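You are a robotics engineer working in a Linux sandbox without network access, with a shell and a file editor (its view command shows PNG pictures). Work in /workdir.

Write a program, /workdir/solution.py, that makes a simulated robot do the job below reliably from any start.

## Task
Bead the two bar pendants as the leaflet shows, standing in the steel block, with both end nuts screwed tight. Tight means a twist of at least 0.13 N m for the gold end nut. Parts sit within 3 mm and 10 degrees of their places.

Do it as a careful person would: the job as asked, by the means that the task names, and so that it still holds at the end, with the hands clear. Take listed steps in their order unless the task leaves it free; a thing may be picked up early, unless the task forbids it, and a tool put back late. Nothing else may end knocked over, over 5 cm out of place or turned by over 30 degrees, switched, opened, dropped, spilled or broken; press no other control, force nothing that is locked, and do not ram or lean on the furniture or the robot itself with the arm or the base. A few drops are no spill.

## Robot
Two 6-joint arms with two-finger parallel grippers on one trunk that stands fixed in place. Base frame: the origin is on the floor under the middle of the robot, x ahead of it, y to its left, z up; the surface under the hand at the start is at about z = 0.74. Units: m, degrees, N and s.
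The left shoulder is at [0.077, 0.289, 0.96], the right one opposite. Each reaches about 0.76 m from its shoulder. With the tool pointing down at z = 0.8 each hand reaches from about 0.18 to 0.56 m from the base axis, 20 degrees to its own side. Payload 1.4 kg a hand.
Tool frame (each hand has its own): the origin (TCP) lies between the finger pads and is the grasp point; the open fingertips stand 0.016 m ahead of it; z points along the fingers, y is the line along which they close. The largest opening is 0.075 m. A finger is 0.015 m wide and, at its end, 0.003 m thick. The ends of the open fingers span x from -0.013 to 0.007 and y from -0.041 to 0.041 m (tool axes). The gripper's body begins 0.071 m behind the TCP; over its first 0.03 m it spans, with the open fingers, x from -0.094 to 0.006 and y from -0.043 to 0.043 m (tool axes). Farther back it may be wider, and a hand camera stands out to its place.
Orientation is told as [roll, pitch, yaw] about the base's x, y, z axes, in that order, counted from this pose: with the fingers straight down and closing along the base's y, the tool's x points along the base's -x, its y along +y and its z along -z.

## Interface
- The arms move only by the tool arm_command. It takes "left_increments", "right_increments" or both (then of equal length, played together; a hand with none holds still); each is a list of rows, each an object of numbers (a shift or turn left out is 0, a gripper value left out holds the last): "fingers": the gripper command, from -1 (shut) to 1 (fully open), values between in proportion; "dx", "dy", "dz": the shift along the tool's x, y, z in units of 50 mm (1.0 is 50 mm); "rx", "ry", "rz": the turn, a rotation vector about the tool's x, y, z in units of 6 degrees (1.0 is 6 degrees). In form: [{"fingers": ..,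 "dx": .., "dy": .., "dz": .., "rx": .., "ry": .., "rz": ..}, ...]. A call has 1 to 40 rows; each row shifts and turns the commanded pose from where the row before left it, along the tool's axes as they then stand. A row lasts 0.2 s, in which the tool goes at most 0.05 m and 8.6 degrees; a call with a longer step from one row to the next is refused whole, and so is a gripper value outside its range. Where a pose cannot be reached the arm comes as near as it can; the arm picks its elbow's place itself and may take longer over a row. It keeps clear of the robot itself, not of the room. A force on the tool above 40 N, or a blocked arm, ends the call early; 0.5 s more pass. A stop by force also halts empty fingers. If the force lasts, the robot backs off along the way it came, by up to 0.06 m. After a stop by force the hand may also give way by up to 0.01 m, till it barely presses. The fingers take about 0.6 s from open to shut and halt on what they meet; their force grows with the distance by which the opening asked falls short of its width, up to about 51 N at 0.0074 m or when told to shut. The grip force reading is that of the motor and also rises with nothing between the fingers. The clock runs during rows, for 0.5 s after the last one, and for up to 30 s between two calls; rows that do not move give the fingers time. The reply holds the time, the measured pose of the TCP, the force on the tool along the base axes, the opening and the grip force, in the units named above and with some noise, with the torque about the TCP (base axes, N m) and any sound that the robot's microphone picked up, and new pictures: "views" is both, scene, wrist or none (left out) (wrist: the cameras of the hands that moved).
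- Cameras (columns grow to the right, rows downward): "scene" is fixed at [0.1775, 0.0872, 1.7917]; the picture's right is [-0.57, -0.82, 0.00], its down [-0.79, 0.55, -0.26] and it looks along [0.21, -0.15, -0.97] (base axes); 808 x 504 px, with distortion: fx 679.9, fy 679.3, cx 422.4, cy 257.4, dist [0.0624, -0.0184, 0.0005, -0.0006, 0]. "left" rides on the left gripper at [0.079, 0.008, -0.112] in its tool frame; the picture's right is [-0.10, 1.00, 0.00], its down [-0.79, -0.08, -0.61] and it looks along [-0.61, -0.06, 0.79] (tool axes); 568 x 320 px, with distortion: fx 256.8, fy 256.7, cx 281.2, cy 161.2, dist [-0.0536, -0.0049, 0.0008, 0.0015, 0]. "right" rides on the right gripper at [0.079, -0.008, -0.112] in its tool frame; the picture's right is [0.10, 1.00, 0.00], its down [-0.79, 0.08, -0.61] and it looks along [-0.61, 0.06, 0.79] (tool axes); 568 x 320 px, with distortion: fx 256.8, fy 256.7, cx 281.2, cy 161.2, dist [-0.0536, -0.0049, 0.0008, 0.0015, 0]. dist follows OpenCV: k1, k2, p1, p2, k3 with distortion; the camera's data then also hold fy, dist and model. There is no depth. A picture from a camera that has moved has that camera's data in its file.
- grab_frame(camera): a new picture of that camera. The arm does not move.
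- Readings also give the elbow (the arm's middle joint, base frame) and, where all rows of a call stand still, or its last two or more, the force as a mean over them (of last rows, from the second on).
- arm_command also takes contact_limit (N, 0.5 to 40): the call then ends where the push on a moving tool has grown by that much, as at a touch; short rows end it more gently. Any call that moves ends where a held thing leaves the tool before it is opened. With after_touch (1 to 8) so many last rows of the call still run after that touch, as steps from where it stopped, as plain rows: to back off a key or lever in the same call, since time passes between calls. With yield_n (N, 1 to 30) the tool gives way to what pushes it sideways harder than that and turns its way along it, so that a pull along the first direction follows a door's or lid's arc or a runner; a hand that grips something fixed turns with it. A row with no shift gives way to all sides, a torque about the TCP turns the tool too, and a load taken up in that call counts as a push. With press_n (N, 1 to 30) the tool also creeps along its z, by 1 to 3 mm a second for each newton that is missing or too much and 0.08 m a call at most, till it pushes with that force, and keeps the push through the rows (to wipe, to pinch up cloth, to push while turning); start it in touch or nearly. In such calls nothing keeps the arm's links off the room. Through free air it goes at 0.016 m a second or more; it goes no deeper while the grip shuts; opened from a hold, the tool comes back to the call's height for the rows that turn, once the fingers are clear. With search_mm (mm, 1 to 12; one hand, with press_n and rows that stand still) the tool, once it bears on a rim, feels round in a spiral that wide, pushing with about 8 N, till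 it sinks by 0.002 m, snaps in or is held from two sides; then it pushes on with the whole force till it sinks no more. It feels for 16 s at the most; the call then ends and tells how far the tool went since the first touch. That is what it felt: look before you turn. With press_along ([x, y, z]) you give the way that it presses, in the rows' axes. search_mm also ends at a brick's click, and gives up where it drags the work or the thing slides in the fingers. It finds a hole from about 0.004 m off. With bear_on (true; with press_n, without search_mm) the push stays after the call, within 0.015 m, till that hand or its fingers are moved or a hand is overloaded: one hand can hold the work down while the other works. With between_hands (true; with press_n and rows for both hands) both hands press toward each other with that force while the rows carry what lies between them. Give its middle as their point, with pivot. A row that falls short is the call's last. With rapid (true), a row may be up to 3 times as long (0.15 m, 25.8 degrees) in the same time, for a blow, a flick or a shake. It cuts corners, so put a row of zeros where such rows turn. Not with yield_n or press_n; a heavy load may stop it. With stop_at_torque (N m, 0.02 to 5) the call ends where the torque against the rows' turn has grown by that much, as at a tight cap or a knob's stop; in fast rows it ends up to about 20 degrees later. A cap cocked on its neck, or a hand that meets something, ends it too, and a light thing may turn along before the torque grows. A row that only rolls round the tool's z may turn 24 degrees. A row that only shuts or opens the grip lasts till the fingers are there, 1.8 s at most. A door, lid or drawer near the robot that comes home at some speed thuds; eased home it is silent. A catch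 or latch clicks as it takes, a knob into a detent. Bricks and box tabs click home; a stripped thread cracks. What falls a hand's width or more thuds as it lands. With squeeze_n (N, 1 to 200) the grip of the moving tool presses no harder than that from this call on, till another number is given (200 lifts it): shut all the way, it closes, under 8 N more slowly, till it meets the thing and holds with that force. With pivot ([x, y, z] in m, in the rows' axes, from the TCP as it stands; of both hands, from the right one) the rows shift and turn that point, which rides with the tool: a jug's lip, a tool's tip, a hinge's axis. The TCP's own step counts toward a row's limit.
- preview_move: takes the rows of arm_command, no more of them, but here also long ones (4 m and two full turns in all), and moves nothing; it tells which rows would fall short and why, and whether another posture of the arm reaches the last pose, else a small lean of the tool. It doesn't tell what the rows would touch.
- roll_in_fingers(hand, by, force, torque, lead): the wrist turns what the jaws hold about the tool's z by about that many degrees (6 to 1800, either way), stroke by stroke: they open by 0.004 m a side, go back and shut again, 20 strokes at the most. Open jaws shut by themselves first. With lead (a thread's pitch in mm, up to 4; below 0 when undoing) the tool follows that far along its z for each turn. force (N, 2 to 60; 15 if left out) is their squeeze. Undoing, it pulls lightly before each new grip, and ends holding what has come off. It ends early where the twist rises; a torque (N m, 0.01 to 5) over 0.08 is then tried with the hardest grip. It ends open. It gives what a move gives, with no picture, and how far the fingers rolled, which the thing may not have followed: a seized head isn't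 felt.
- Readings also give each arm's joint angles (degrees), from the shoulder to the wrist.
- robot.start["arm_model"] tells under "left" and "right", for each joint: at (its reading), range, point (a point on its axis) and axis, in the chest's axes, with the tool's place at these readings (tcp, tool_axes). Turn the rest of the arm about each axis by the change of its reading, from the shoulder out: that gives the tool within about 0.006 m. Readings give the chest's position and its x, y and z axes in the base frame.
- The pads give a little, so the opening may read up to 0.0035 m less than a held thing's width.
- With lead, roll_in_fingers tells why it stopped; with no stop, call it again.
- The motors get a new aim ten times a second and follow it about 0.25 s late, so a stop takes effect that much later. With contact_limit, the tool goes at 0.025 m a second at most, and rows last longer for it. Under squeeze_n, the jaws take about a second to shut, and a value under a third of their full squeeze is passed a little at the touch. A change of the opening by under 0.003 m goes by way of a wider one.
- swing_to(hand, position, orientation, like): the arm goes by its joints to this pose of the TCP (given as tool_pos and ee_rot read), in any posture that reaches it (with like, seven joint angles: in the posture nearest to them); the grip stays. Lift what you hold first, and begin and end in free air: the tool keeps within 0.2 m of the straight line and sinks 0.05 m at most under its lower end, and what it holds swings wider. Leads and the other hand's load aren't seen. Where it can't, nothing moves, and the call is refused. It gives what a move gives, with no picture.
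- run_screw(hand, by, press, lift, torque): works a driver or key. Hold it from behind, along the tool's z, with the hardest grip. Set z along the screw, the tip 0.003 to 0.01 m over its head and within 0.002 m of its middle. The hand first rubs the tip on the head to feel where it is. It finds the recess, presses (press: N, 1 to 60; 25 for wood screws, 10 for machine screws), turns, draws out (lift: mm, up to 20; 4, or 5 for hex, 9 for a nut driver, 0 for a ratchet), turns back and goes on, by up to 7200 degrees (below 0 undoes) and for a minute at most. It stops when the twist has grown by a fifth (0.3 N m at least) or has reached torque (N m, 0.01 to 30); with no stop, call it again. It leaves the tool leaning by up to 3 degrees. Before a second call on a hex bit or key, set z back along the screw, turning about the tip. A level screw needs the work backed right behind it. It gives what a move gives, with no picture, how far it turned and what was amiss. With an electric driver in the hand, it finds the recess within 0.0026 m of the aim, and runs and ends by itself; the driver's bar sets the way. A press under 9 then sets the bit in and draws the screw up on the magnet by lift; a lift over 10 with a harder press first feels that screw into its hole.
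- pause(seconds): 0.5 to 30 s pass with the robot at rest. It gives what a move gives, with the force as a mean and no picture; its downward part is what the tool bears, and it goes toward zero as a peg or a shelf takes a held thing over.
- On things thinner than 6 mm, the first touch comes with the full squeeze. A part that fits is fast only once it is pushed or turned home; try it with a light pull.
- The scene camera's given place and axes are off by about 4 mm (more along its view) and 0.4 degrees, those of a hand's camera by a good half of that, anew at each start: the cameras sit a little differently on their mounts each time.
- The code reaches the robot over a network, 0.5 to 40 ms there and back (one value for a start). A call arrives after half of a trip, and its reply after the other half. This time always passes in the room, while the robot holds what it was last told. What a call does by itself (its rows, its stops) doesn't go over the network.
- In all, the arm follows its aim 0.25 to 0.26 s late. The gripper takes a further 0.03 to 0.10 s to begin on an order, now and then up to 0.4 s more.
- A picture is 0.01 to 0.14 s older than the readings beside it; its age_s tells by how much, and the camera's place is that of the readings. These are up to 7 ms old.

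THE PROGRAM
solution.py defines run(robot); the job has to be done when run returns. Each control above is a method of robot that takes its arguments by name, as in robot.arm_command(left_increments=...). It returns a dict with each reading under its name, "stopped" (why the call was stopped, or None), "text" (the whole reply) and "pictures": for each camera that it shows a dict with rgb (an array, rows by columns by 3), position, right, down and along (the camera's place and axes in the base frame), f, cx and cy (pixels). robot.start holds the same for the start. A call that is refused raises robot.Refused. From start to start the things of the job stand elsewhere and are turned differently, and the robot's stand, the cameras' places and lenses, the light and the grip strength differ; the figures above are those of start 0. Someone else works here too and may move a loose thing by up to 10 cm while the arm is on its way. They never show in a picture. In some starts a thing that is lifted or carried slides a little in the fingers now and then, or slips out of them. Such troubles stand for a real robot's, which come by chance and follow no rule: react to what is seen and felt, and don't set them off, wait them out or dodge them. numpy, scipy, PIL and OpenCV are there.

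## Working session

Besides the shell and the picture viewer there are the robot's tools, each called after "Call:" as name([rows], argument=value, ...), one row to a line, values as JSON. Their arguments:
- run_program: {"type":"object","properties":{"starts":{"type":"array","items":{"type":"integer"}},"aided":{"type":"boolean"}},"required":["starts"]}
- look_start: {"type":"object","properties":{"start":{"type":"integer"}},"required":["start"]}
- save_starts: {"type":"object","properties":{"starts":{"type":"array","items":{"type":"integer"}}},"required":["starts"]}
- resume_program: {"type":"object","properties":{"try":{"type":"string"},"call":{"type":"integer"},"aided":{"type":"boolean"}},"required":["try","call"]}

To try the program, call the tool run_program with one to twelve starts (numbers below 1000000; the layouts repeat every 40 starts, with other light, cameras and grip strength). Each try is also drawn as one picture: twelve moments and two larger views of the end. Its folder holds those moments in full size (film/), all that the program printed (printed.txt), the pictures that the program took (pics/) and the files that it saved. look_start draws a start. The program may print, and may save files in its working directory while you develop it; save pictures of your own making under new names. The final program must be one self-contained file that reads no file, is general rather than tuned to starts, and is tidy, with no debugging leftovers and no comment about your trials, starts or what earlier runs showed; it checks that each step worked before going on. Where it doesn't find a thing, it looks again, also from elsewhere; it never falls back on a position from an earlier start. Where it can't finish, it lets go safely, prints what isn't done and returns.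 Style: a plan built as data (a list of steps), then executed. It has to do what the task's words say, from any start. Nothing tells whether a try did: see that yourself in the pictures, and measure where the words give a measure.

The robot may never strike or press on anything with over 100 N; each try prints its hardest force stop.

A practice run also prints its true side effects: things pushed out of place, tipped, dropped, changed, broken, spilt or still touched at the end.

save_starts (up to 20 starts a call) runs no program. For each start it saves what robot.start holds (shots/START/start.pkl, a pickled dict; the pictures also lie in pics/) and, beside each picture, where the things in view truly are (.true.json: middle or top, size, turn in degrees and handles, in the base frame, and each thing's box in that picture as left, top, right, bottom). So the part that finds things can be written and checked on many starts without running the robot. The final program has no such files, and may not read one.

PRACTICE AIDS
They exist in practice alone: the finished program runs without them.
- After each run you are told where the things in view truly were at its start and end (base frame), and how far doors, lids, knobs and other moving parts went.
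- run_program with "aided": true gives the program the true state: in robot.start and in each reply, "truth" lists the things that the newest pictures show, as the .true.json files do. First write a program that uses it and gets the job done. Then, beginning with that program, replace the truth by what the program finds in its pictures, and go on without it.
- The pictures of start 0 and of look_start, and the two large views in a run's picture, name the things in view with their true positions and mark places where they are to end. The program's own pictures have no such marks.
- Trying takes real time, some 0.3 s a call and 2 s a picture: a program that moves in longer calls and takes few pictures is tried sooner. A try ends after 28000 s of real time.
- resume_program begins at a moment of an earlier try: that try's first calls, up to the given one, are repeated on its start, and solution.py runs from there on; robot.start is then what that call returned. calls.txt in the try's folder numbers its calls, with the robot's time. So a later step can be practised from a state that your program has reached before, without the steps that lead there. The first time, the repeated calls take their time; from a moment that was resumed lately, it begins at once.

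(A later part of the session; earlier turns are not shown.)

```bash
cd /workdir; cat src/40_arm.py
```

```text
# ---------------------------------------------------------------- where the hands truly are

class Calibration:
    """Kalman estimate of both arms' errors and of the block's place, refined by every picture."""

    OFFSET, SAG, PLAY, LOCAL = slice(0, 6), slice(6, 10), slice(10, 16), slice(16, 22)
    TOOL, ROOT, SIZE = slice(22, 28), slice(28, 34), 34
    USUAL = np.radians(np.r_[np.zeros(6), 0.05, 0.05, 0.4, 1.0, -0.11, [-0.03] * 5, np.zeros(16), -0.9, 0])
    SPREAD = np.r_[np.radians([0.3, 0.3, 0.3, 2.5, 1.5, 2, 0.03, 0.08, 0.2, 0.5] + [0.03] * 6),
                   np.radians([0.06, 0.06, 0.06, 0.1, 0.1, 0.1]),
                   [0.0007] * 3, np.radians([0.3] * 3), [0.004] * 3, np.radians([0.2, 0.3, 0.6])]

    def __init__(self):
        self.index = {hand: np.arange(self.SIZE) + i * self.SIZE for i, hand in enumerate(HANDS)}
        self.start_over(np.zeros(3))

    def start_over(self, board):
        """Know nothing but the board's place."""
        self.board = board
        self.x = np.r_[self.USUAL, self.USUAL, Fixtures(board).block.place]
        self.P = np.diag(np.r_[self.SPREAD, self.SPREAD, 0.002, 0.002, 0.015] ** 2)
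        for shift, turn in ((0.015 * np.eye(3)[0], 0), (0.015 * np.eye(3)[1], 0), (0, 0.017)):
            common = np.zeros(len(self.x))
            for hand, index in self.index.items():
                common[index[self.ROOT]] = np.r_[shift + turn * np.cross(UP, BASE[hand] - board), turn * UP]
            self.P += np.outer(common, common)
        self.seen_at = {}

    def fixtures(self):
        return Fixtures(self.board, self.x[-3:])

    def displacement(self, hand, place):
        """How far the errors of an arm's root shift its hand near a place."""
        root = self.x[self.index[hand]][self.ROOT]
        return flat(root[:3] + np.cross(root[3:], flat(place - BASE[hand])))

    def block_touched(self):
        """The block is loose, so that work on it may shift it."""
        self.P[-3:, -3:] += np.diag([0.0004, 0.0004, 0.004]) ** 2

    def bend(self, hand, q, play, e):
        return (e[self.OFFSET] + e[self.LOCAL] + e[self.PLAY] * play
                + np.r_[0, e[self.SAG] * gravity_load(hand, q), 0])

    def true_pose(self, hand, q, play, e=None):
        e = self.x[self.index[hand]] if e is None else e
        p, R = forward(hand, q + self.bend(hand, q, play, e))
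        tool, root = e[self.TOOL], e[self.ROOT]
        tip = rot(root[3:])
        return BASE[hand] + root[:3] + tip @ (p + R @ tool[:3] - BASE[hand]), tip @ R @ rot(tool[3:])

    def joints_for(self, hand, pose, play=0.0):
        """The joint readings at which the tool truly has this pose."""
        e = self.x[self.index[hand]]
        tool, root = e[self.TOOL], e[self.ROOT]
        tip = rot(root[3:]).T
        R = tip @ pose[1] @ rot(tool[3:]).T
        q = inverse(hand, (BASE[hand] + tip @ (pose[0] - root[:3] - BASE[hand]) - R @ tool[:3], R))
        return q - self.bend(hand, q - self.bend(hand, q, play, e), play, e)

    def forget(self, hand, q):
        """The local part of the error fades as the arm leaves the place of its last picture."""
        moved = norm(q - self.seen_at.get(hand, q))
        self.seen_at[hand] = q
        keep = 0.97 * np.exp(-moved / 0.3)
        i = self.index[hand][self.LOCAL]
        self.x[i] *= keep
        self.P[i] *= keep
        self.P[:, i] *= keep
        self.P[i, i] += (1 - keep ** 2) * self.SPREAD[self.LOCAL] ** 2

    def camera_pose(self, arm, e=None):
        p, R = self.true_pose(arm.hand, arm.q, arm.play, e)
        return p + R @ arm.mount[0], R @ arm.mount[1]

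    def touched(self, arm, point, z):
        """Learn from a point of the tool being at a known height."""
        def height(e):
            p, R = self.true_pose(arm.hand, arm.q, arm.play, e)
            return p[2] + R[2] @ point

        self.forget(arm.hand, arm.q)
        index, slopes = self.index[arm.hand], np.zeros(len(self.x))
        now = height(self.x[index])
        slopes[index] = [(height(self.x[index] + step) - now) / 1e-5 for step in 1e-5 * np.eye(self.SIZE)]
        gain = self.P @ slopes / (slopes @ self.P @ slopes + 0.0004 ** 2)
        self.x += gain * (z - now)
        self.P -= np.outer(gain, slopes @ self.P)

    def locate(self, arm, view, empty_slots):
        """Pose a hand's picture by the fixtures in it, and learn from it. Tells what share fitted."""
        index = self.index[arm.hand]
        self.forget(arm.hand, arm.q)
        view.p, view.R = self.camera_pose(arm)
        slopes = np.zeros((9, len(self.x)))
        slopes[6:, -3:] = np.eye(3)
        for i, step in zip(index, 1e-5 * np.eye(self.SIZE)):
            p, R = self.camera_pose(arm, self.x[index] + step)
            spin = R @ view.R.T
            slopes[:6, i] = np.r_[p - view.p, spin[2, 1], spin[0, 2], spin[1, 0]] / 1e-5
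        prior = slopes @ self.P @ slopes.T
        fixtures = self.fixtures()
        doubt = np.sqrt(np.trace(prior[3:6, 3:6])) * view.f[0]
        result = None
        if doubt < 6:
            result = fit_fixtures(view, fixtures, prior, (5, 3, 2, 2), empty_slots)
        if result is None or result[2].sum() < 0.6 * len(result[2]):
            turn = rough_turn(view, fixtures, 32 if doubt > 6 else 12)
            loose = prior + np.diag([0.003] * 3 + [0.02] * 3 + [0] * 3) ** 2
            result = fit_fixtures(view, fixtures, loose, (8, 6, 4, 3, 2, 2), empty_slots,
                                  np.r_[0, 0, 0, turn, 0, 0, 0])
        d, information, fits = result
        view.fits = fits
        if fits.sum() < max(25, (0.55 if doubt < 6 else 0.72) * len(fits)):
            return 0.0
        gain = self.P @ slopes.T @ np.linalg.solve(np.eye(9) + information @ prior, information)
        if doubt < 6:
            self.x += self.P @ slopes.T @ np.linalg.solve(prior, d)
        else:
            self.x += gain @ d
        self.P -= gain @ slopes @ self.P
        self.P = (self.P + self.P.T) / 2
        view.p, view.R = self.camera_pose(arm)
        return fits.mean()


# ---------------------------------------------------------------- moving an arm

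TRAVEL_Z = 0.9
STILL = [{"dx": 0.0}]
TRUNK = Box([0, 0, 0], np.array([0.156, 0.6]), TABLE_Z, 0.848)
TRUNK_CORNER = np.array([0.164, 0.855])
BULKY_POINTS = np.array([[0.086, y, -0.117, 0.017] for y in (-0.008, 0.008)]
                        + [[x, s * y, z, 0.004] for s in (-1, 1) for x, y, z in (
                            (0.007, 0.035, 0.016), (0.007, 0.057, -0.055), (-0.092, 0.057, -0.055),
                            (0.007, 0.045, -0.1), (-0.092, 0.045, -0.1))])


def finger_command(opening):
    return float(np.clip(2 * opening / MAX_OPENING - 1, -1, 1))


class Arm:
    """One arm, moved to true poses, with the friction of its joints fed forward."""

    FRICTION = np.radians([0.22, 0.75, 0.55, 0.43, 0.4, 0.33])
    STIFFNESS = np.array([80.0, 80, 80, 10, 10, 10])
    PLAY_WIDTH = np.radians(0.1)
    STRETCHED = np.radians(-36)
    HELD_UP = np.radians(3.2)       # the shoulder's lag, for each metre of reach, that friction cannot explain
    SHOULDER, WRIST = np.array([0, 1, 0, 0, 0, 0]), np.array([0, 0, 0, 1, 1, 0])

    def __init__(self, robot, hand, calibration):
        self.robot, self.hand, self.calibration = robot, hand, calibration
        self.mount = nominal_mount(hand)
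        self.mount_doubt = np.diag([0.002, 0.0015, 0.0025] + [0.004] * 3) ** 2
        self.q, self.play = None, np.zeros(6)
        self.read(robot.start)
        self.aim, self.anchored = None, False
        self.trunk_margin, self.met_trunk = 0.0, False
        self.travel_z = TRAVEL_Z

    def read(self, reply):
        """Take over the readings; joint angles and tool pose together give finer joint angles."""
        hand = self.hand
        coarse = np.delete(reply[hand + "_joint angles"], 2)
        coarse = np.radians(coarse - JOINT_ZEROS) * JOINT_SIGNS[hand]
        turn = Rotation.from_euler("xyz", reply[hand + "_ee_rot"], degrees=True).as_matrix()
        p, R = forward(hand, coarse)
        weight = np.array([10.0] * 3 + [1.0] * 3)
        miss = np.r_[reply[hand + "_tool_pos"] - p, rot_vector(turn @ DOWN @ R.T)] * weight
        slopes = jacobian(hand, coarse) * weight[:, None]
        q = coarse + np.linalg.solve(slopes.T @ slopes + np.eye(6), slopes.T @ miss)
        if self.q is not None:
            self.play = np.clip(self.play + (q - self.q) / self.PLAY_WIDTH, -1, 1)
        self.q, self.reply = q, reply
        self.opening = reply[hand + "_opening"]

    @property
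    def pose(self):
        return self.calibration.true_pose(self.hand, self.q, self.play)

    @property
    def lag(self):
        """How far each joint is behind its aim."""
        return inverse(self.hand, self.aim) - self.q

    def place(self, point):
        """Where a point of the tool is."""
        p, R = self.pose
        return p + R @ point

    def reaches(self, pose, margin=5.0):
        """Whether a pose is so many degrees inside the joints' limits, and clear of the trunk."""
        q = self.calibration.joints_for(self.hand, pose)
        points = chain(self.hand, q)[0]
        if (min((q - JOINT_LOW).min(), (JOINT_HIGH - q).min()) < np.radians(margin)
                or norm(points[4] - pose[0]) > 0.06 or norm(flat(points[3] - BASE[self.hand])) < 0.2):
            return False
        return self.trunk_gap(pose) > 0.001 * margin

    def trunk_gap(self, pose):
        """How far the hand is from where the robot takes its trunk to be."""
        p, R = forward(self.hand, self.calibration.joints_for(self.hand, pose))
        beyond = (p + BULKY_POINTS[:, :3] @ R.T)[:, ::2] - TRUNK_CORNER
        return (box_distance(beyond) - BULKY_POINTS[:, 3]).min() - self.trunk_margin

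    def stretch(self, pose):
        """How near to straight the elbow is at a pose, from 0 when well bent to 1 at its limit."""
        elbow = self.calibration.joints_for(self.hand, pose)[2]
        return max(0, (elbow - self.STRETCHED) / (JOINT_LOW[2] - self.STRETCHED))

    def wrist_bulk(self, pose):
        """The middles of balls that take up the room of the wrist and its motor."""
        axes = chain(self.hand, self.calibration.joints_for(self.hand, pose))[1]
        return pose[0] - pose[1] @ WRIST_TO_TCP + np.outer([0, 0.04, 0.075], axes[:, 0])

    def blindness(self, pose):
        """How likely the trunk is to hide the fingertips from the camera, from 0 to 1."""
        p = pose[0] - self.calibration.displacement(self.hand, pose[0])
        eye = p + pose[1] @ self.mount[0]
        return np.mean([TRUNK.hides(p - 0.014 * UP, eye, margin) for margin in (0.006, 0.002, -0.002, -0.006, -0.01)])

    def eased(self, pose):
        """A pose near this one, at its height, that is well in reach."""
        base = BASE[self.hand]
        easy = (flat(base) + 0.36 * unit(flat(pose[0] - base)) + UP * pose[0][2],
                attitude(self.bearing(pose[0]), 15))
        trials = (between(pose, easy, t) for t in np.arange(0, 1, 0.04))
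        return next((trial for trial in trials if self.reaches(trial)), easy)

    def way_up(self, pose):
        """Poses from a low pose up to the height of travel."""
        p, R = pose
        heights = [z for z in p[2] + np.array([0.012, 0.035, 0.07, 0.11]) if z < self.travel_z - 0.01]
        way = [(flat(p) + UP * z, R) for z in heights + [max(self.travel_z, p[2])]]
        return [self.eased(step) if step[0][2] > p[2] + 0.02 else step for step in way]

    def bearing(self, point):
        way = point - BASE[self.hand]
        return np.degrees(np.arctan2(way[1], way[0]))

    def anchor(self):
        """Give the motors an aim that is known: the pose that they are at."""
        self.aim = forward(self.hand, self.q)
        angles = Rotation.from_matrix(self.aim[1] @ DOWN).as_euler("xyz", degrees=True)
        try:
            self.read(self.robot.swing_to(hand=self.hand, position=self.aim[0].tolist(),
                                          orientation=angles.tolist()))
            self.anchored = True
        except self.robot.Refused:
            self.anchored = False

    def row_to(self, q):
        """Rows that take the motors' aim to these joint angles; the robot rounds them as here."""
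        goal = forward(self.hand, q)
        start = self.aim
        n = int(max(norm(goal[0] - start[0]) / 0.048, norm(rot_vector(goal[1] @ start[1].T)) / 0.145)) + 1
        rows = []
        for i in range(n):
            p, R = between(start, goal, (i + 1) / n)
            shift = ((p - self.aim[0]) @ self.aim[1]).round(4)
            turn = np.degrees(rot_vector(self.aim[1].T @ R)).round(2)
            rows.append(dict(zip(("dx", "dy", "dz", "rx", "ry", "rz"), np.r_[shift / 0.05, turn / 6].tolist())))
            self.aim = self.aim[0] + self.aim[1] @ shift, self.aim[1] @ rot(np.radians(turn))
        return rows

    def send(self, rows, look=False, **options):
        """Play rows; tells whether all of them ran."""
        if look:
            rows = rows + STILL
        for first in range(0, len(rows), 40):
            views = "wrist" if look and first + 40 >= len(rows) else "none"
            reply = self.robot.arm_command(**{self.hand + "_increments": rows[first:first + 40]},
                                           views=views, **options)
            self.read(reply)
            if reply["stopped"] or "as far as the arm can" in reply["text"]:
                log("short", [line for line in reply["text"].split("\n") if "as far as" in line])
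                self.met_trunk = "robot's body" in reply["text"]
                self.anchor()
                return False
        return True

    def move(self, rows, look=False):
        """Play rows, and wait for an elbow that is stretched or far behind, as it is slow to come to rest."""
        stretched = min(self.q[2], inverse(self.hand, self.aim)[2]) < self.STRETCHED
        done = self.send(rows + 2 * stretched * STILL, look and not stretched)
        if not stretched and abs(self.lag[2]) < 1.7 * self.FRICTION[2]:
            return done
        for _ in range(8):
            before = self.q
            self.send(STILL)
            if abs(self.q - before).max() < np.radians(0.1):
                break
        return self.send([], look) and done

    def give(self, q, force):
        """How far the joints must be aimed past these angles for the tool to push with a force."""
        return jacobian(self.hand, q)[:3].T @ force / self.STIFFNESS

    def follow(self, poses, step=0.03, turn=6.0, opening=None, push=0 * UP, look=False):
        """Move the tool along straight lines through true poses, pushing with a force."""
        hand, model = self.hand, self.calibration
        path, last = [], self.pose
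        for pose in poses:
            angle = np.degrees(norm(rot_vector(pose[1] @ last[1].T)))
            n = int(max(norm(pose[0] - last[0]) / step, angle / turn)) + 1
            path += [between(last, pose, (i + 1) / n) for i in range(n)]
            last = pose
        slack = model.x[model.index[hand]][model.PLAY]
        link, rows, travel = self.q + slack * self.play, [], np.zeros(6)
        for pose in path:
            goal = model.joints_for(hand, pose)
            change, link = goal - link, goal
            travel = np.where(change * travel > 0, travel + change, change)
            give = self.give(goal, push)
            way = np.clip((travel + give) / np.radians(0.04), -1, 1)
            if not rows:
                rows += self.row_to(self.q + give + 0.7 * self.FRICTION * way)
            rows += self.row_to(goal + give + (self.FRICTION - slack) * way)
        if opening is not None:
            rows[0]["fingers"] = finger_command(opening)
        return self.move(rows, look)

    def go(self, *poses, **options):
        """Move through free air."""
        if not self.follow(poses, **options):
            self.trunk_margin += 0.004 * self.met_trunk
            raise Trouble(f"the {self.hand} arm was stopped on its way")
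        if not self.anchored:
            self.anchor()

    def travel(self, goal, **options):
        """Go up, across and down to a pose."""
        up, down = self.way_up(self.pose), self.way_up(goal)[::-1]
        ends = []
        for p, R in (up[-1], down[0]):
            yaw, lean = yaw_and_lean(R)
            ends.append(np.r_[p, (yaw - self.bearing(p) + 180) % 360 - 180, lean])
        change = abs(ends[1] - ends[0])
        count = int(max(norm(change[:3]) / 0.038, norm(change[3:]) / 7)) + 1
        across = [self.eased((v[:3], attitude(self.bearing(v[:3]) + v[3], v[4])))
                  for v in np.linspace(*ends, count + 1)[1:-1]]
        self.go(*up, *across, *down, goal, step=0.042, turn=8.3, **options)

    def change_for(self, point, place):
        """Turns of the shoulder and the wrist alone that take a point of the tool to a place."""
        used, change = np.flatnonzero(self.SHOULDER + self.WRIST), np.zeros(6)
        for _ in range(3):
            p, R = self.calibration.true_pose(self.hand, self.q + change, self.play)
            slopes = jacobian(self.hand, self.q + change)
            slopes = slopes[:3] + np.cross(slopes[3:].T, R @ point).T
            change[used] += np.linalg.solve(slopes[:, used], place - p - R @ point)
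        return change

    def turn_joints(self, change, steps=2, look=False):
        """Turn some joints; the others stay, held by their friction alone."""
        way = np.sign(change)
        lag = self.lag * way
        lag = way * np.where(lag > 0.4 * self.FRICTION, np.minimum(lag, 2.5 * self.FRICTION), 0.8 * self.FRICTION)
        rows = [self.row_to(self.q + lag + change * (i + 1) / steps) for i in range(steps)]
        return self.move(sum(rows, []), look)

    def relax(self, look=False):
        """Stop pushing."""
        self.turn_joints(np.zeros(6), 1, look)

    def line_up(self, point, place, within=0.0005):
        """Turn the wrist till the shoulder alone would take a point of the tool to a place."""
        for _ in range(5):
            change = self.change_for(point, place) * self.WRIST
            miss = abs(change) * norm(jacobian(self.hand, self.q)[:3].T)
            log("    line up", miss[3:5] * np.sign(change[3:5]) * 1e3, np.degrees(self.lag))
            if norm(miss) < within:
                break
            self.turn_joints(change * (miss > 0.4 * within))

    def lower(self, point, z):
        """Take a point of the tool down by the shoulder alone, to a height or till it is held up.

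        Tells the height reached. Far out, friction alone can stop the shoulder, so it is tried again.
        """
        for attempt in range(4):
            place = self.place(point)
            lever = np.cross(jacobian(self.hand, self.q)[3:, 1], place - chain(self.hand, self.q)[0][0])[2]
            self.turn_joints(self.SHOULDER * (z - place[2]) / lever, int(abs(z - place[2]) / 0.003) + 1)
            reached = self.place(point)[2]
            log("    lower", np.array([place[2] - z, reached - z]) * 1e3, np.degrees([self.lag[1], self.HELD_UP * abs(lever)]))
            if (reached < z + 0.002 or self.lag[1] > self.HELD_UP * abs(lever)
                    or (attempt and reached > place[2] - 0.0008)):
                break
        return reached

    def come_down(self, point, place, beyond, within=0.0005):
        """From just above, take a point of the tool through a place; tells how far below it got."""
        self.line_up(point, place, 0.002)
        self.lower(point, place[2] + 0.004)
        self.line_up(point, place, within)
        z = self.lower(point, place[2] - beyond)
        log("    down", (self.place(point) - place) * 1e3, np.degrees(self.lag))
        return place[2] - z

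    def push_about(self, point, place, forces):
        """With the shoulder bearing down toward a place, push with one force after another."""
        goal, rows = self.q + self.change_for(point, place), []
        for force in forces:
            give = self.give(goal, force) * [1, 0, 0, 1, 1, 1]
            rows += self.row_to(goal + give + self.SHOULDER * (self.give(goal, force * UP) + self.FRICTION))
        self.move(rows)

    def fingers(self, opening, look=False, **options):
        self.send([{"fingers": finger_command(opening)}] + STILL, look, **options)

    def picture(self):
        """The newest picture, posed in the tool frame, with the hand marked."""
        pictures = self.reply.get("pictures") or {}
        if self.hand not in pictures:
            pictures = self.robot.grab_frame(camera=self.hand)["pictures"]
        view = View(pictures[self.hand]).at(*self.mount)
        view.hidden = cover(view, hand_hulls(self.opening), 4)
        return view

    def learn_mount(self):
        """Find where the camera sits from a picture of the open, empty fingers."""
        view = self.picture()
        first = np.trace(self.mount_doubt[:3, :3]) > 0.002 ** 2
        d, information, fits = fit_mount(view, self.opening, self.mount_doubt,
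                                            (10, 8, 6, 4, 3, 2, 2) if first else (3, 2, 2))
        if fits.mean() > 0.7:
            view = view.nudged(d)
            self.mount = view.p, view.R
            self.mount_doubt = np.linalg.inv(np.linalg.inv(self.mount_doubt) + information)
        return fits.mean() > 0.7
```

```bash
cd /workdir; cat src/50_space.py src/55_choices.py
```

```text
# ---------------------------------------------------------------- room for the hand

PAD_EDGE, FINGER_TIP = 0.0067, 0.0175
BRUSH = 0.002
WRIST_RADIUS = 0.042
WALL_Y = 0.64
BODY_BOXES = np.array([[[-0.094, -0.045, -0.11], [0.007, 0.045, -0.066]],
                       [[0.0, -0.021, -0.133], [0.099, 0.021, -0.103]]])


def finger_section(z):
    """The far edge and the thickness of a finger at places along it."""
    along, far, thick = np.array(FINGER_SECTIONS[::-1]).T / 1000
    return np.interp(z, along, far), np.interp(z, along, thick)


def fingertip(R):
    """The lowest point of the fingertips' ends, midway between them, in the tool frame."""
    return np.array([0.0062 if R[2, 0] < 0 else -0.006, 0, FINGER_TIP])


def pad_point(R, height, shift):
    """The point of the pads that is at a height above the fingertips, a shift ahead of the middle."""
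    up, corner = R[2], fingertip(R)
    x = -0.0028 * up[0] - shift
    return np.array([x, 0, corner[2] + (height - up[0] * (x - corner[0])) / up[2]])


class Space:
    """What stands in a hand's way: the fixtures, balls for small things, and the things around."""

    def __init__(self, fixtures, balls):
        self.fixtures = fixtures
        self.balls = np.vstack([np.c_[fixtures.board.point(PINS), np.full(len(PINS), 0.0025)], *balls])

    def clearance(self, pose, narrow, wide, floor):
        """The least gap to the hand while it opens from narrow to wide; its tips may be on the floor."""
        p, R = pose
        centres, radii = (self.balls[:, :3] - p) @ R, self.balls[:, 3]
        x, y, z = centres.T
        far, thick = finger_section(z)
        gaps = [box_distance(np.c_[np.maximum(x - PAD_EDGE, 0.76 * (far - x)),
                                   np.maximum(narrow / 2 - abs(y), abs(y) - wide / 2 - thick),
                                   np.maximum(z - FINGER_TIP, -0.085 - z)]) - radii]
        gaps += [box_distance(np.maximum(low - centres, centres - high)) - radii - 0.003
                 for low, high in BODY_BOXES]
        fingers, body = self.hand_points(pose, narrow, wide)
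        gaps.append(body[:, 2] - self.fixtures.ground(body) - 0.004)
        for box in (self.fixtures.board, self.fixtures.stand, self.fixtures.block):
            if box.top > floor + 0.002:
                gaps += [box.distance(fingers), box.distance(body) - 0.004]
        return np.hstack(gaps).min()

    @staticmethod
    def hand_points(pose, narrow, wide):
        """Points on the fingers' edges, and on the corners of the gripper's body and the camera."""
        z = np.r_[np.arange(16, -31, -3), -40, -50, -65, -80] / 1000
        far, thick = finger_section(z)
        fingers = np.vstack([np.c_[PAD_EDGE + t * (far - PAD_EDGE), side * y, z] for side in (-1, 1)
                             for t in (0, 0.5, 1) for y in (narrow / 2 + 0 * z, wide / 2 + thick)])
        body = [corner for box in BODY_BOXES for corner in product(*box.T)]
        body += [(-0.09, side * (wide / 2 + 0.024), -0.055) for side in (-1, 1)]
        return pose[0] + fingers @ pose[1].T, pose[0] + np.array(body) @ pose[1].T

    def overhang(self, pose, wide, wrist):
        """How far hand and wrist stand out toward the leaflet, the things beside the board or a wall."""
        x, y, z = self.fixtures.board.local(np.vstack([*self.hand_points(pose, 0, wide), wrist])).T
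        at = self.fixtures.board.local(pose[0])
        ahead = (x - 0.5 * (z - TABLE_Z)).max() - max(0.15, at[0] + 0.016)
        aside = (abs(y) * (z < TABLE_Z + 0.07)).max() - max(0.42, abs(at[1]) + 0.03)
        return max(ahead, aside, 3 * (abs(y).max() + WRIST_RADIUS - WALL_Y), 0)

    def risk(self, arm, pose, narrow, wide, floor):
        """A cost for coming down to a pose: none with room to spare, infinite if it can't be done."""
        if not (arm.reaches(pose) and arm.reaches((pose[0] + 0.012 * UP, pose[1])) and arm.blindness(pose) < 1):
            return np.inf
        wrist = arm.wrist_bulk(pose)
        gap = (norm(self.balls[:, :3] - wrist[:, None]) - self.balls[:, 3]).min() - WRIST_RADIUS
        gap = min(gap, self.clearance(pose, narrow, wide, floor))
        if gap > -BRUSH:
            gap = min(gap, *(self.clearance(step, wide, wide, floor) for step in arm.way_up(pose)[1:]))
        if gap <= -BRUSH:
            return np.inf
        return (8 * max(0, 1 - gap / 0.005) ** 2 + 10 * (gap < 0) + 2 * max(0, 1 - arm.trunk_gap(pose) / 0.02)
                + self.overhang(pose, wide, wrist) / 0.01 + 30 * arm.stretch(pose) ** 3 + 60 * arm.blindness(pose))


def cheapest(options, extra_cost):
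    """Of (cost, option) pairs, the option that costs least once its extra cost is added; or None."""
    best, choice = np.inf, None
    for cost, option in sorted(options, key=lambda pair: pair[0]):
        if cost >= best:
            break
        cost += extra_cost(option)
        if cost < best:
            best, choice = cost, option
    return choice
# ---------------------------------------------------------------- choosing grips and places

Grip = namedtuple("Grip", "arm R point opening")
Hold = namedtuple("Hold", "arm part point axis")
LEANS = (-28, -22, -15, -7, 0, 6, 12, 17, 21, 25, 28, 33, 38, 42, 45)
STRINGING_LEANS, BAR_LEANS = (11, 29), (-60, 72)
TAB_TILT = np.radians(10)
TURNING_SPOT = np.array([0.42, 0.25, BOARD_Z])
ROD_GRIPS = (0.04, 0.03, 0.022)
OFF_ROD = 0.04
PAD_SHIFTS = {0: 0, 0.0025: 0.8, -0.0025: 0.8, -0.004: 5}


def upright_lean(axis):
    """The lean of the tool at which an axis in the tool frame points up."""
    return float(np.degrees(np.arctan2(-axis[0], -axis[2])))


def hold_of(arm, part, R, point):
    """How a part sits in a hand that takes it with these axes, once the pads have squared it."""
    axis = part.axis @ R
    axis = unit(axis * ([0, 1, 0] if abs(axis[1]) > 0.7 else [1, 0, 1]))
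    if part.kind is BEAD and not -80 < upright_lean(axis) < 100:
        axis = -axis
    return Hold(arm, part.turned(-yaw_and_lean(R)[0]), point, axis)


def ready(hold):
    """Whether the held part stands upright at a lean that suits putting it on."""
    return abs(hold.axis[1]) < 0.3 and STRINGING_LEANS[0] < upright_lean(hold.axis) < STRINGING_LEANS[1]


def landings(hold):
    """(cost, lean, whether the part then stands) for putting the held part down at each lean."""
    upright, leans = upright_lean(hold.axis), np.array(LEANS)
    if hold.part.kind is BAR:
        stood, laid = (20, upright, True), (30, upright - 90 * np.sign(upright), False)
        return [stood] * (BAR_LEANS[0] < upright < BAR_LEANS[1]) + [laid] * hold.part.fallen
    tilts = abs((upright - leans + 180) % 360 - 180) if abs(hold.axis[1]) < 0.7 else 90 + 0 * leans
    costs = np.where(tilts < 27, 5 + tilts / 10, 19 + abs(tilts - 90) / 8 + 20 * (abs(tilts - 90) > 20))
    return list(zip(costs + abs(leans - 12) / 60, LEANS, tilts < 27))


def landing_lift(hold, lean):
    """How far the held part hangs below the fingertips at a lean."""
    R = attitude(0, lean)
    return max(hold.part.moved(hold.point, R @ hold.axis).depth - R[2] @ (hold.point - fingertip(R)), 0)


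def spot_pose(arm, spot, turn, lean, lift):
    """The pose with the fingertips a lift above a spot, turned so far from the arm's bearing."""
    R = attitude(arm.bearing(spot) + turn, lean)
    return pose_for(pad_point(R, 0.0065, 0), spot + (0.0065 + lift) * UP, R)


class Choices:
    """Ways to take a part toward one of the two slots, with the room as it is now."""

    def __init__(self, arms, fixtures, others, strung, side):
        self.arms, self.fixtures, self.side = arms, fixtures, side
        loose = [ball for part in others for ball in part.balls()]
        bars = {s: [np.r_[fixtures.slot(s) + h * UP, 0.009] for h in np.arange(0, 0.071, 0.01)]
                for s in HANDS if strung[s]}
        self.space = Space(fixtures, loose + sum(bars.values(), []))
        bars.pop(side, None)
        self.slot_space = Space(fixtures, loose + sum(bars.values(), []))
        self.spots = self.free_spots()
        self.handy_spots = np.array([bool(side) and self.handy(spot) for spot in self.spots])
        self.known = {}

    def over_slot(self, hold):
        """The tool's axes for putting a part on as it is held, or None."""
        arm, lean, slot = hold.arm, upright_lean(hold.axis), self.fixtures.slot(self.side)
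        if not ready(hold):
            return None
        if hold.part.kind is BAR:
            heights = (0.005, BAR_HEIGHT + 0.012)
            yaws = [np.degrees(self.fixtures.block.place[2]) - hold.part.turn + half for half in (0, 180)]
        else:
            heights = (0.036, BAR_HEIGHT + 0.022)
            yaws = [arm.bearing(slot) + turn for turn in (0, 15, -15, 30, -30, 45, -45)]
        for R in (attitude(yaw, lean) for yaw in yaws):
            low, high = (pose_for(hold.point, slot + h * UP, R) for h in heights)
            if arm.reaches(high) and self.slot_space.risk(arm, low, 0.013, 0.024, BLOCK_Z) < 2:
                return R
        return None

    def free_spots(self):
        """Places on the board with nothing near them."""
        fixtures = self.fixtures
        grid = product(np.linspace(-0.084, 0.084, 7), np.linspace(-0.28, 0.28, 21), [BOARD_Z])
        spots = fixtures.board.point(np.array(list(grid)))
        balls = self.space.balls
        gap = (norm(flat(spots[:, None] - balls[:, :3])) - 2.5 * balls[:, 3]).min(1)
        return spots[(gap > 0.022) & (fixtures.block.outside(spots) > 0.03)
                     & (fixtures.stand.outside(spots) > 0.03)]

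    def handy(self, spot):
        """Whether an arm could take an upright part straight from a spot to the slot."""
        ends = (spot + 0.01 * UP, self.fixtures.slot(self.side) + 0.09 * UP)
        return any(all(arm.reaches((p, attitude(arm.bearing(p), 22)), 7) for p in ends) for arm in self.arms.values())

    def spot_risk(self, arm, spot, turn, lean, lift=0):
        """The risk of bringing the fingers down over a free spot; over a bar they must also rise straight."""
        key = (arm.hand, *spot, turn, round(lean), lift)
            p, R = spot_pose(arm, spot, turn, lean, lift)
            room = lift < 0.008 or arm.reaches((p + OFF_ROD * UP, R))
            self.known[key] = self.space.risk(arm, (p, R), 0.013, 0.03, BOARD_Z) if room else np.inf

    def has_room(self, part):
        """Whether a part would lie on the board, clear of everything else."""
        places, balls, fixtures = np.array(part.balls())[:, :3], self.space.balls, self.fixtures
        gaps = [norm(places[:, None] - balls[:, :3]) - balls[:, 3], -fixtures.board.outside(part.centre),
                fixtures.stand.outside(places), fixtures.block.outside(places)]
        return min(gap.min() for gap in gaps) > 0.016

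    def turnable(self, spot, axis):
        """Whether an arm could grip a part that lies about at a spot so as to stand it upright."""
        along = np.degrees(np.arctan2(axis[1], axis[0]))
        for arm, (yaw, lean) in product(self.arms.values(), ((along + 180, LEANS[-1]), (along, LEANS[0]))):
            turn = 15 * round(((yaw - arm.bearing(spot) + 180) % 360 - 180) / 15)
            if abs(turn) < 95 and all(self.spot_risk(arm, spot + [shift, 0, 0], turn + off, lean) < 2
                                      for shift, off in product((-0.012, 0.012), (-15, 15))):
                return True
        return False

    def put_down(self, hold):
        """(cost, place of the part's middle, the tool's axes) for putting a held part on the board.

        It is stood upright where the wrist allows, else laid where the next grip can do that.
        """
        arm = hold.arm
        away = {True: 5 * norm(self.spots - self.fixtures.slot(self.side)) + 3 * ~self.handy_spots,
                False: 5 * norm(self.spots - TURNING_SPOT * [1, np.sign(BASE[arm.hand][1]), 1])}
        options = []
        for cost, lean, stands in landings(hold):
            lift = landing_lift(hold, lean) // 0.004 * 0.004
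            options += [(cost + far + abs(turn) / 60, (cost + far, stands, (spot, turn, lean, lift)))
                        for far, spot in zip(away[stands], self.spots) for turn in range(-90, 91, 30)]

        def extra_cost(option):
            _, stands, way = option
            cost = self.spot_risk(arm, *way)
            if cost == np.inf or stands:
                return cost
            p, R = spot_pose(arm, *way)
            if not self.has_room(hold.part.moved(p + R @ hold.point, R @ hold.axis)):
                return np.inf
            return cost + 4 * (not self.turnable(way[0], R @ hold.axis))

        choice = cheapest(options, extra_cost)
        if choice is None:
            return None
        cost, _, (spot, turn, lean, _) = choice
        p, R = spot_pose(arm, spot, turn, lean, landing_lift(hold, lean))
        return cost + extra_cost(choice), p + R @ hold.point, R

    def onward_cost(self, hold):
        """The cost of what must follow a grip."""
        bar = hold.part.kind is BAR
        key = (hold.arm.hand, round(upright_lean(hold.axis)), abs(hold.axis[1]) > 0.7,
               hold.point @ hold.axis // 0.004 if hold.part.fallen else bar and round(hold.part.turn))
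            upright = self.over_slot(hold)
            if upright is not None:
                tilted = pose_for(hold.point, self.fixtures.slot(self.side), rot_y(-TAB_TILT) @ upright)
                self.known[key] = 3 * bar * max(0, 1 - hold.arm.trunk_gap(tilted) / 0.025)
            else:
                placing = self.put_down(hold)
                self.known[key] = placing[0] if placing else np.inf

    def grip_yaws(self, arm, part):
        """The yaws at which an arm's fingers close squarely on a part."""
        if part.tilt > 15:
            step = 90 if abs(part.tilt - 90) < 15 and not part.fallen else 180
            yaws = np.degrees(np.arctan2(part.axis[1], part.axis[0])) + np.arange(0, 360, step)
        else:
            yaws = (part.turn if part.kind is BAR else np.degrees(self.fixtures.board.place[2])) + np.arange(0, 360, 15)
        turns = (yaws - arm.bearing(part.centre) + 180) % 360 - 180
        return [(yaw, turn) for yaw, turn in zip(yaws, turns) if abs(turn) < 115]

    def grip(self, part, last_arm):
        """The best way to grip a part, or None."""
        options = []
        for arm, along in product(self.arms.values(), ROD_GRIPS if part.fallen else (0,)):
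            place = part.centre + along * part.axis
            floor = max(float(self.fixtures.ground(place)), (part.kind is BAR) * (place[2] - 0.005))
            height = max(place[2] - floor, 0.0055)
            beside = part.centre - flat(place) - (floor + height) * UP
            for (yaw, turn), lean in product(self.grip_yaws(arm, part), LEANS):
                R = attitude(yaw, lean)
                hold = hold_of(arm, part, R, None)
                at_least = 0 if ready(hold) else min(landings(hold))[0]
                for shift, opening in product(PAD_SHIFTS, (0.027, 0.022)):
                    cost = (abs(lean - 20) / 12 + abs(turn) / 60 + PAD_SHIFTS[shift]
                            + (opening < 0.025) + 0.3 * (arm is not last_arm))
                    opening += 0.003 * (abs(hold.axis[1]) > 0.7) - 0.008 * part.fallen
                    grip = Grip(arm, R, pad_point(R, height, shift) + beside @ R, opening)
                    options.append((cost + at_least, (grip, hold, floor, at_least)))

        def extra_cost(option):
            (arm, R, point, opening), hold, floor, at_least = option
            pose = pose_for(point, part.centre, R)
            cost = self.space.risk(arm, pose, part.width, opening, floor)
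            if cost == np.inf:
                return cost
            tips = pose[0] + (fingertip(R) + np.outer([-0.5, 0.5], [0, opening, 0])) @ R.T
            if floor == BOARD_Z:
                cost += np.clip(1 + self.fixtures.board.outside(tips).min() / 0.004, 0, 2) * 4
            return cost + self.onward_cost(hold._replace(point=point)) - at_least

        choice = cheapest(options, extra_cost)
        return choice and choice[0]
```

```bash
cd /workdir; cat src/58_bench.py
```

```text
# ---------------------------------------------------------------- keeping track of the work

SIGN = {"left": 1, "right": -1}
KIT = ["red", "green", "white", "white", "blue", "blue", "black", "yellow", "nut", "nut", "pink", "purple"]
# Place over the board, yaw, lean and opening of the left hand; the right hand mirrors them.
OVERVIEWS = [((-0.09, 0.12, 0.93), -25, 15, 0.04), ((-0.06, 0.02, 0.9), -10, 25, 0.02),
             ((0.01, 0.06, 0.91), -90, -15, 0.075), ((0.01, 0.19, 0.91), -90, -15, 0.02),
             ((0.01, 0.33, 0.91), -80, -15, 0.075)]
OVERVIEW_SHIFTS = [(0, 0, 0), (0.04, 0.04, 0), (-0.04, -0.03, 0), (0.02, -0.05, 0)]
LEAST_SLIDE = 0.0008


class Bench:
    """Both arms, and what their cameras have told about the things on the table."""

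    def __init__(self, robot):
        self.robot = robot
        self.calibration = Calibration()
        self.arms = {hand: Arm(robot, hand, self.calibration) for hand in HANDS}
        self.lost = True
        self.arm = None
        self.hold, self.up_at_grip = None, None
        self.parts = []
        self.strung = {side: [] for side in HANDS}
        self.grey = dict.fromkeys(HANDS, np.full(3, 4.8))
        self.overview_shifts = cycle(OVERVIEW_SHIFTS)

    @property
    def fixtures(self):
        return self.calibration.fixtures()

    def choices(self, side, part):
        others = [other for other in self.parts if other is not part]
        return Choices(self.arms, self.fixtures, others, self.strung, side)

    def park(self):
        """Move the working arm out of the way, to its side of the board."""
        if self.arm:
            side, base = SIGN[self.arm.hand], BASE[self.arm.hand]
            bearing = side * np.interp(side * self.calibration.board[1], (-0.15, -0.03), (3, 36))
            place = base + rot_z(np.radians(bearing)) @ [0.205, 0, 0.01]
            self.arm.travel((place, attitude(bearing, 12)))
        self.arm = None

    def use(self, arm):
        if arm is not self.arm:
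            self.park()
            arm.anchor()
        self.arm = arm
        return arm

    def look(self):
        """The working hand's newest picture, posed by the fixtures that it shows."""
        arm = self.arm
        view = arm.picture()
        if self.hold:
            view.hidden |= cover(view, self.hold.part.moved(self.hold.point, self.hold.axis).pieces, 5)
        view.located = self.calibration.locate(arm, view, [side for side in HANDS if not self.strung[side]])
        grey = board_grey(view, self.fixtures)
        view.grey = self.grey[arm.hand] = self.grey[arm.hand] if grey is None else grey
        log("look", arm.hand[0], view.located > 0, f"{view.fits.sum()}/{len(view.fits)}")
        return view

    def hover(self, goal, **options):
        """Take the working hand to the pose that goal() gives, till a picture agrees; returns that picture."""
        arm = self.arm
        for _ in range(3):
            if norm(flat(arm.pose[0] - goal()[0])) < 0.02 and norm(arm.pose[1] - goal()[1]).max() < 0.25:
                arm.go(goal(), step=0.006, look=True, **options)
            else:
                arm.travel(goal(), look=True, **options)
            view = self.look()
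            if norm(arm.pose[0] - goal()[0]) < 0.007:
                break
            log("AGAIN", (arm.pose[0] - goal()[0]) * 1e3)
        return view

    def overview(self, arm, number, shift=(0, 0, 0)):
        """Take a hand to one of the places from which it sees much of the table."""
        place, yaw, lean, opening = OVERVIEWS[number]
        side = SIGN[arm.hand]
        pose = self.fixtures.board.point(np.add(place, shift) * [1, side, 1]), attitude(side * yaw, lean)
        self.use(arm).travel(arm.eased(pose), opening=opening, look=True)
        arm.learn_mount()

    def try_board(self, board, view):
        """Start the calibration afresh with the board near a place; tells what share of a picture fits."""
        for _ in range(3):
            self.calibration.start_over(board)
            share = self.calibration.locate(self.arm, view, ())
            board = board - self.calibration.displacement(self.arm.hand, board)
        return share

    def find_board(self, guesses):
        """Of the places where the board seems to be, take the one that best fits a hand's picture."""
        for number, arm in product((0, 1), self.arms.values()):
            self.calibration.start_over(guesses[0])
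            self.overview(arm, number)
            view = arm.picture()
            trials = guesses + board_guesses(view.at(*self.calibration.camera_pose(arm)), 2)
            shares = [self.try_board(board, view) for board in trials]
            log("board", np.array(trials).ravel(), np.array(shares))
            if max(shares) > 0:
                self.try_board(next(b for b, s in zip(trials, shares) if s > max(shares) - 0.1), view)
                log("board at", self.calibration.board * [1000, 1000, 57.3])
                return
        raise Trouble("the board was not found")

    def get_bearings(self):
        """Clear the way, find the board and survey the table, learning the arms' errors meanwhile."""
        guesses = board_guesses(View(self.robot.start["pictures"]["scene"]))
        self.calibration.start_over(guesses[0])
        for arm in self.arms.values():
            if arm.aim is None:
                arm.learn_mount()
                self.use(arm)
        self.find_board(guesses)
        self.lost = False
        self.survey()

    def survey(self):
        """Look over the table with both hands, and note where the loose parts are."""
        views, shift = [], next(self.overview_shifts)
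        for arm in sorted(self.arms.values(), key=lambda arm: arm is not self.arm):
            for number in range(len(OVERVIEWS)):
                self.overview(arm, number, shift)
                views.append(self.look())
            if sum(view.located > 0 for view in views[-len(OVERVIEWS):]) < 2:
                self.lost = True
                raise Trouble(f"the {arm.hand} hand's pictures do not fit the board")
        fixtures, used = self.fixtures, sum(self.strung.values(), [])
        pendants = [fixtures.slot(side) + rings([(7.5, 0), (7.5, 15 * len(names) - 6)])
                    for side, names in self.strung.items() if names]
        for view in views:
            view.hidden |= cover(view, pendants, 2)
        seen = sightings(views, fixtures)
        bars = find_bars(views, fixtures, 2 - used.count("bar"), seen)
        self.parts = bars + find_parts(seen, fixtures, list((Counter(KIT) - Counter(used)).elements()), bars)
        log("parts", *(f"{part.name}{np.round(part.centre[:2] * 1e3)}" for part in self.parts))

    def find(self, name):
        found = [part for part in self.parts if part.name == name]
        if not found:
            raise Trouble(f"no {name} part was found")
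        return max(found, key=lambda part: part.centre[1])

    def sight(self, view, part, span, by_colour=True):
        """Correct a part's place by a picture; tells its likeness."""
        turns = np.radians(np.arange(-3, 4) if part.fallen else [0])
        score, seen = best_of(search(view, part.moved(part.centre, rot_z(turn) @ part.axis), (span, span))
                              for turn in turns)
        log("sighted", part.name, (seen.centre - part.centre) * 1e3, round(score, 2), seen.centre * 1e3)
        if score < 0.26 or (by_colour and part.kind is not BAR and not has_colour(view, seen)):
            raise Trouble(f"the {part.name} part is not where it was seen")
        part.centre, part.axis = seen.centre, seen.axis
        return score

    def inspect(self, part, view):
        """Look at a part closely from three more sides, to tell how it rests or how its tab is turned."""
        floor, views = float(self.fixtures.ground(part.centre)), [view]
        space = self.choices(None, part).space
        arms = sorted(self.arms.values(), key=lambda arm: norm(part.centre - BASE[arm.hand]))
        leans = (35, 25, 15) if part.kind is BAR else (-15, -5, 5, 15, 25, 35, 45)
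        for turns in ((-50, -30, -15), (50, 30, 15), (0,)):
            for height, arm, turn, lean in product((0.045, 0.085), arms, turns, leans):
                R = attitude(arm.bearing(part.centre) + turn, lean)
                pose = pose_for(0.01 * UP, part.centre + height * UP, R)
                if space.risk(arm, pose, 0, 0.05, floor) < 3:
                    self.use(arm).travel(pose, opening=0.05, look=True)
                    views.append(self.look())
                    break
        self.sight(views[-1], part, 0.009)
        fits = tab_fits(views, part) if part.kind is BAR else resting_fits(views, part, floor)
        _, best = best_of(fits)
        log("inspected", part.name, len(views), round(fits[0][0], 2), round(max(fit[0] for fit in fits[1:]), 2), round(best.tilt), best.axis, best.turn % 180)
        part.centre, part.axis, part.turn, part.inspected = best.centre, best.axis, best.turn, True

    def seems_upright(self, view, part, score):
        """Whether one picture is enough to tell that a bead or a nut stands on its flat end."""
        if part.kind is BAR or part.tilt > 15:
            return False
        if part.kind is BEAD and score > 0.78:
            return True
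        upright, *lying = (fit[0] for fit in resting_fits([view], part, float(self.fixtures.ground(part.centre))))
        log("resting", round(upright, 2), round(max(lying), 2))
        return upright > max(lying) + 0.08

    def as_expected(self, part):
        """Check a part from just above it; where it may rest in another way, find out how."""
        view, place = self.look(), part.centre
        score = self.sight(view, part, 0.009 if part.tilt < 15 else 0.014)
        if not (part.inspected or part.fallen or self.seems_upright(view, part, score)):
            self.inspect(part, view)
            return False
        return norm(part.centre - place) < 0.004

    def holds(self, part):
        """Whether the fingers are as far apart as they should be on a part."""
        return max(part.width - 0.0042, 0.0006) < self.arm.opening < part.width + 0.004

    def check_hold(self, part):
        if not self.holds(part):
            raise Trouble(f"the fingers do not hold the {part.name} part")

    def measure_hold(self, view):
        """Find the held part in a picture: it is off along the surface that it stood on, or has slid down."""
        arm, part, point, axis = self.hold
        self.check_hold(part)
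        if part.fallen:
            return
        view = view.at(*arm.mount)
        view.hidden = cover(view, hand_hulls(arm.opening), 1)
        up, across = arm.pose[1][2], np.array([0, 1, 0])
        (score, seen), (sunk_score, sunk) = (
            search(view, part.moved(point, axis), (span, 0.0015), np.array([way, across]))
            for way, span in ((np.cross(self.up_at_grip, across), 0.006), (up, 0.009)))
        if (point - sunk.centre) @ up > LEAST_SLIDE and sunk_score > score - 0.04:
            log("SLID", (point - sunk.centre) @ up * 1e3, round(sunk_score, 2))
            seen = sunk
        log("hold", seen.centre * 1e3, (seen.centre - point) * 1e3, round(score, 2))
        self.hold = self.hold._replace(point=seen.centre)

    def met_early(self, distance):
        """The held part touched so much too soon: it is farther from the camera than it seemed."""
        ray = unit(self.hold.point - self.arm.mount[0])
        self.hold = self.hold._replace(point=self.hold.point - ray * distance / (self.arm.pose[1][2] @ ray))
        log("early", distance * 1e3)

    def rod_tip(self, view, side):
        """Where the tip of a seated bar is, or None if it does not show."""
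        tip = Part("tip", self.fixtures.slot(side) + BAR_HEIGHT * UP)
        score, seen = search(view, tip, (0.003, 0.005))
        log("rod", (seen.centre - tip.centre) * 1e3, round(score, 2))
        return seen.centre if score > 0.35 else None

    def beside_rod(self, view):
        """Whether a picture shows a bar's tip off the axis of the bead that is held below it."""
        arm, _, point, axis = self.hold
        middle = arm.place(point)
        tip = Part("tip", middle + (BLOCK_Z + BAR_HEIGHT - middle[2]) * arm.pose[1] @ axis)
        view.hidden = cover(view.at(*arm.mount), hand_hulls(arm.opening), 1)
        (score, seen), (on_axis, _) = (search(view, tip, spans) for spans in ((0.008, 0.005), (0.001, 0.001)))
        log("through", (seen.centre - tip.centre) * 1e3, round(score, 2), round(on_axis, 2))
        return norm(seen.centre - tip.centre) > 0.0035 and score > on_axis + 0.08

    def height_on_bar(self, name, side):
        """The height of a bead's or a nut's middle once it is put on."""
        if name == "nut":
            return BLOCK_Z + BAR_HEIGHT + 0.003
        return BLOCK_Z + 2 * BAR.half + (2 * len(self.strung[side]) - 1) * BEAD.half

    def shows_on_bar(self, view, name, side):
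        """Whether a picture shows the part that was put on last in its place."""
        if name == "bar":
            return self.rod_tip(view, side) is not None
        part = Part(name, flat(self.fixtures.slot(side)) + self.height_on_bar(name, side) * UP)
        score, seen = search(view, part, (0.003, 0.003))
        log("on bar", name, (seen.centre - part.centre) * 1e3, round(score, 2))
        return score > 0.42

    def confirm(self, name, side):
        """Make sure that a part is on, if need be from other sides, and note it."""
        arm, over = self.arm, self.fixtures.slot(side) + (BAR_HEIGHT + 0.03) * UP
        for turn in (None, 0, 25, -25):
            if turn is not None:
                with suppress(Trouble):
                    arm.travel(arm.eased((over, attitude(arm.bearing(over) + turn, 18))), opening=0.04, look=True)
            if self.shows_on_bar(self.look(), name, side):
                self.strung[side].append(name)
                return
        raise Trouble(f"the {name} part is not in its place")
```

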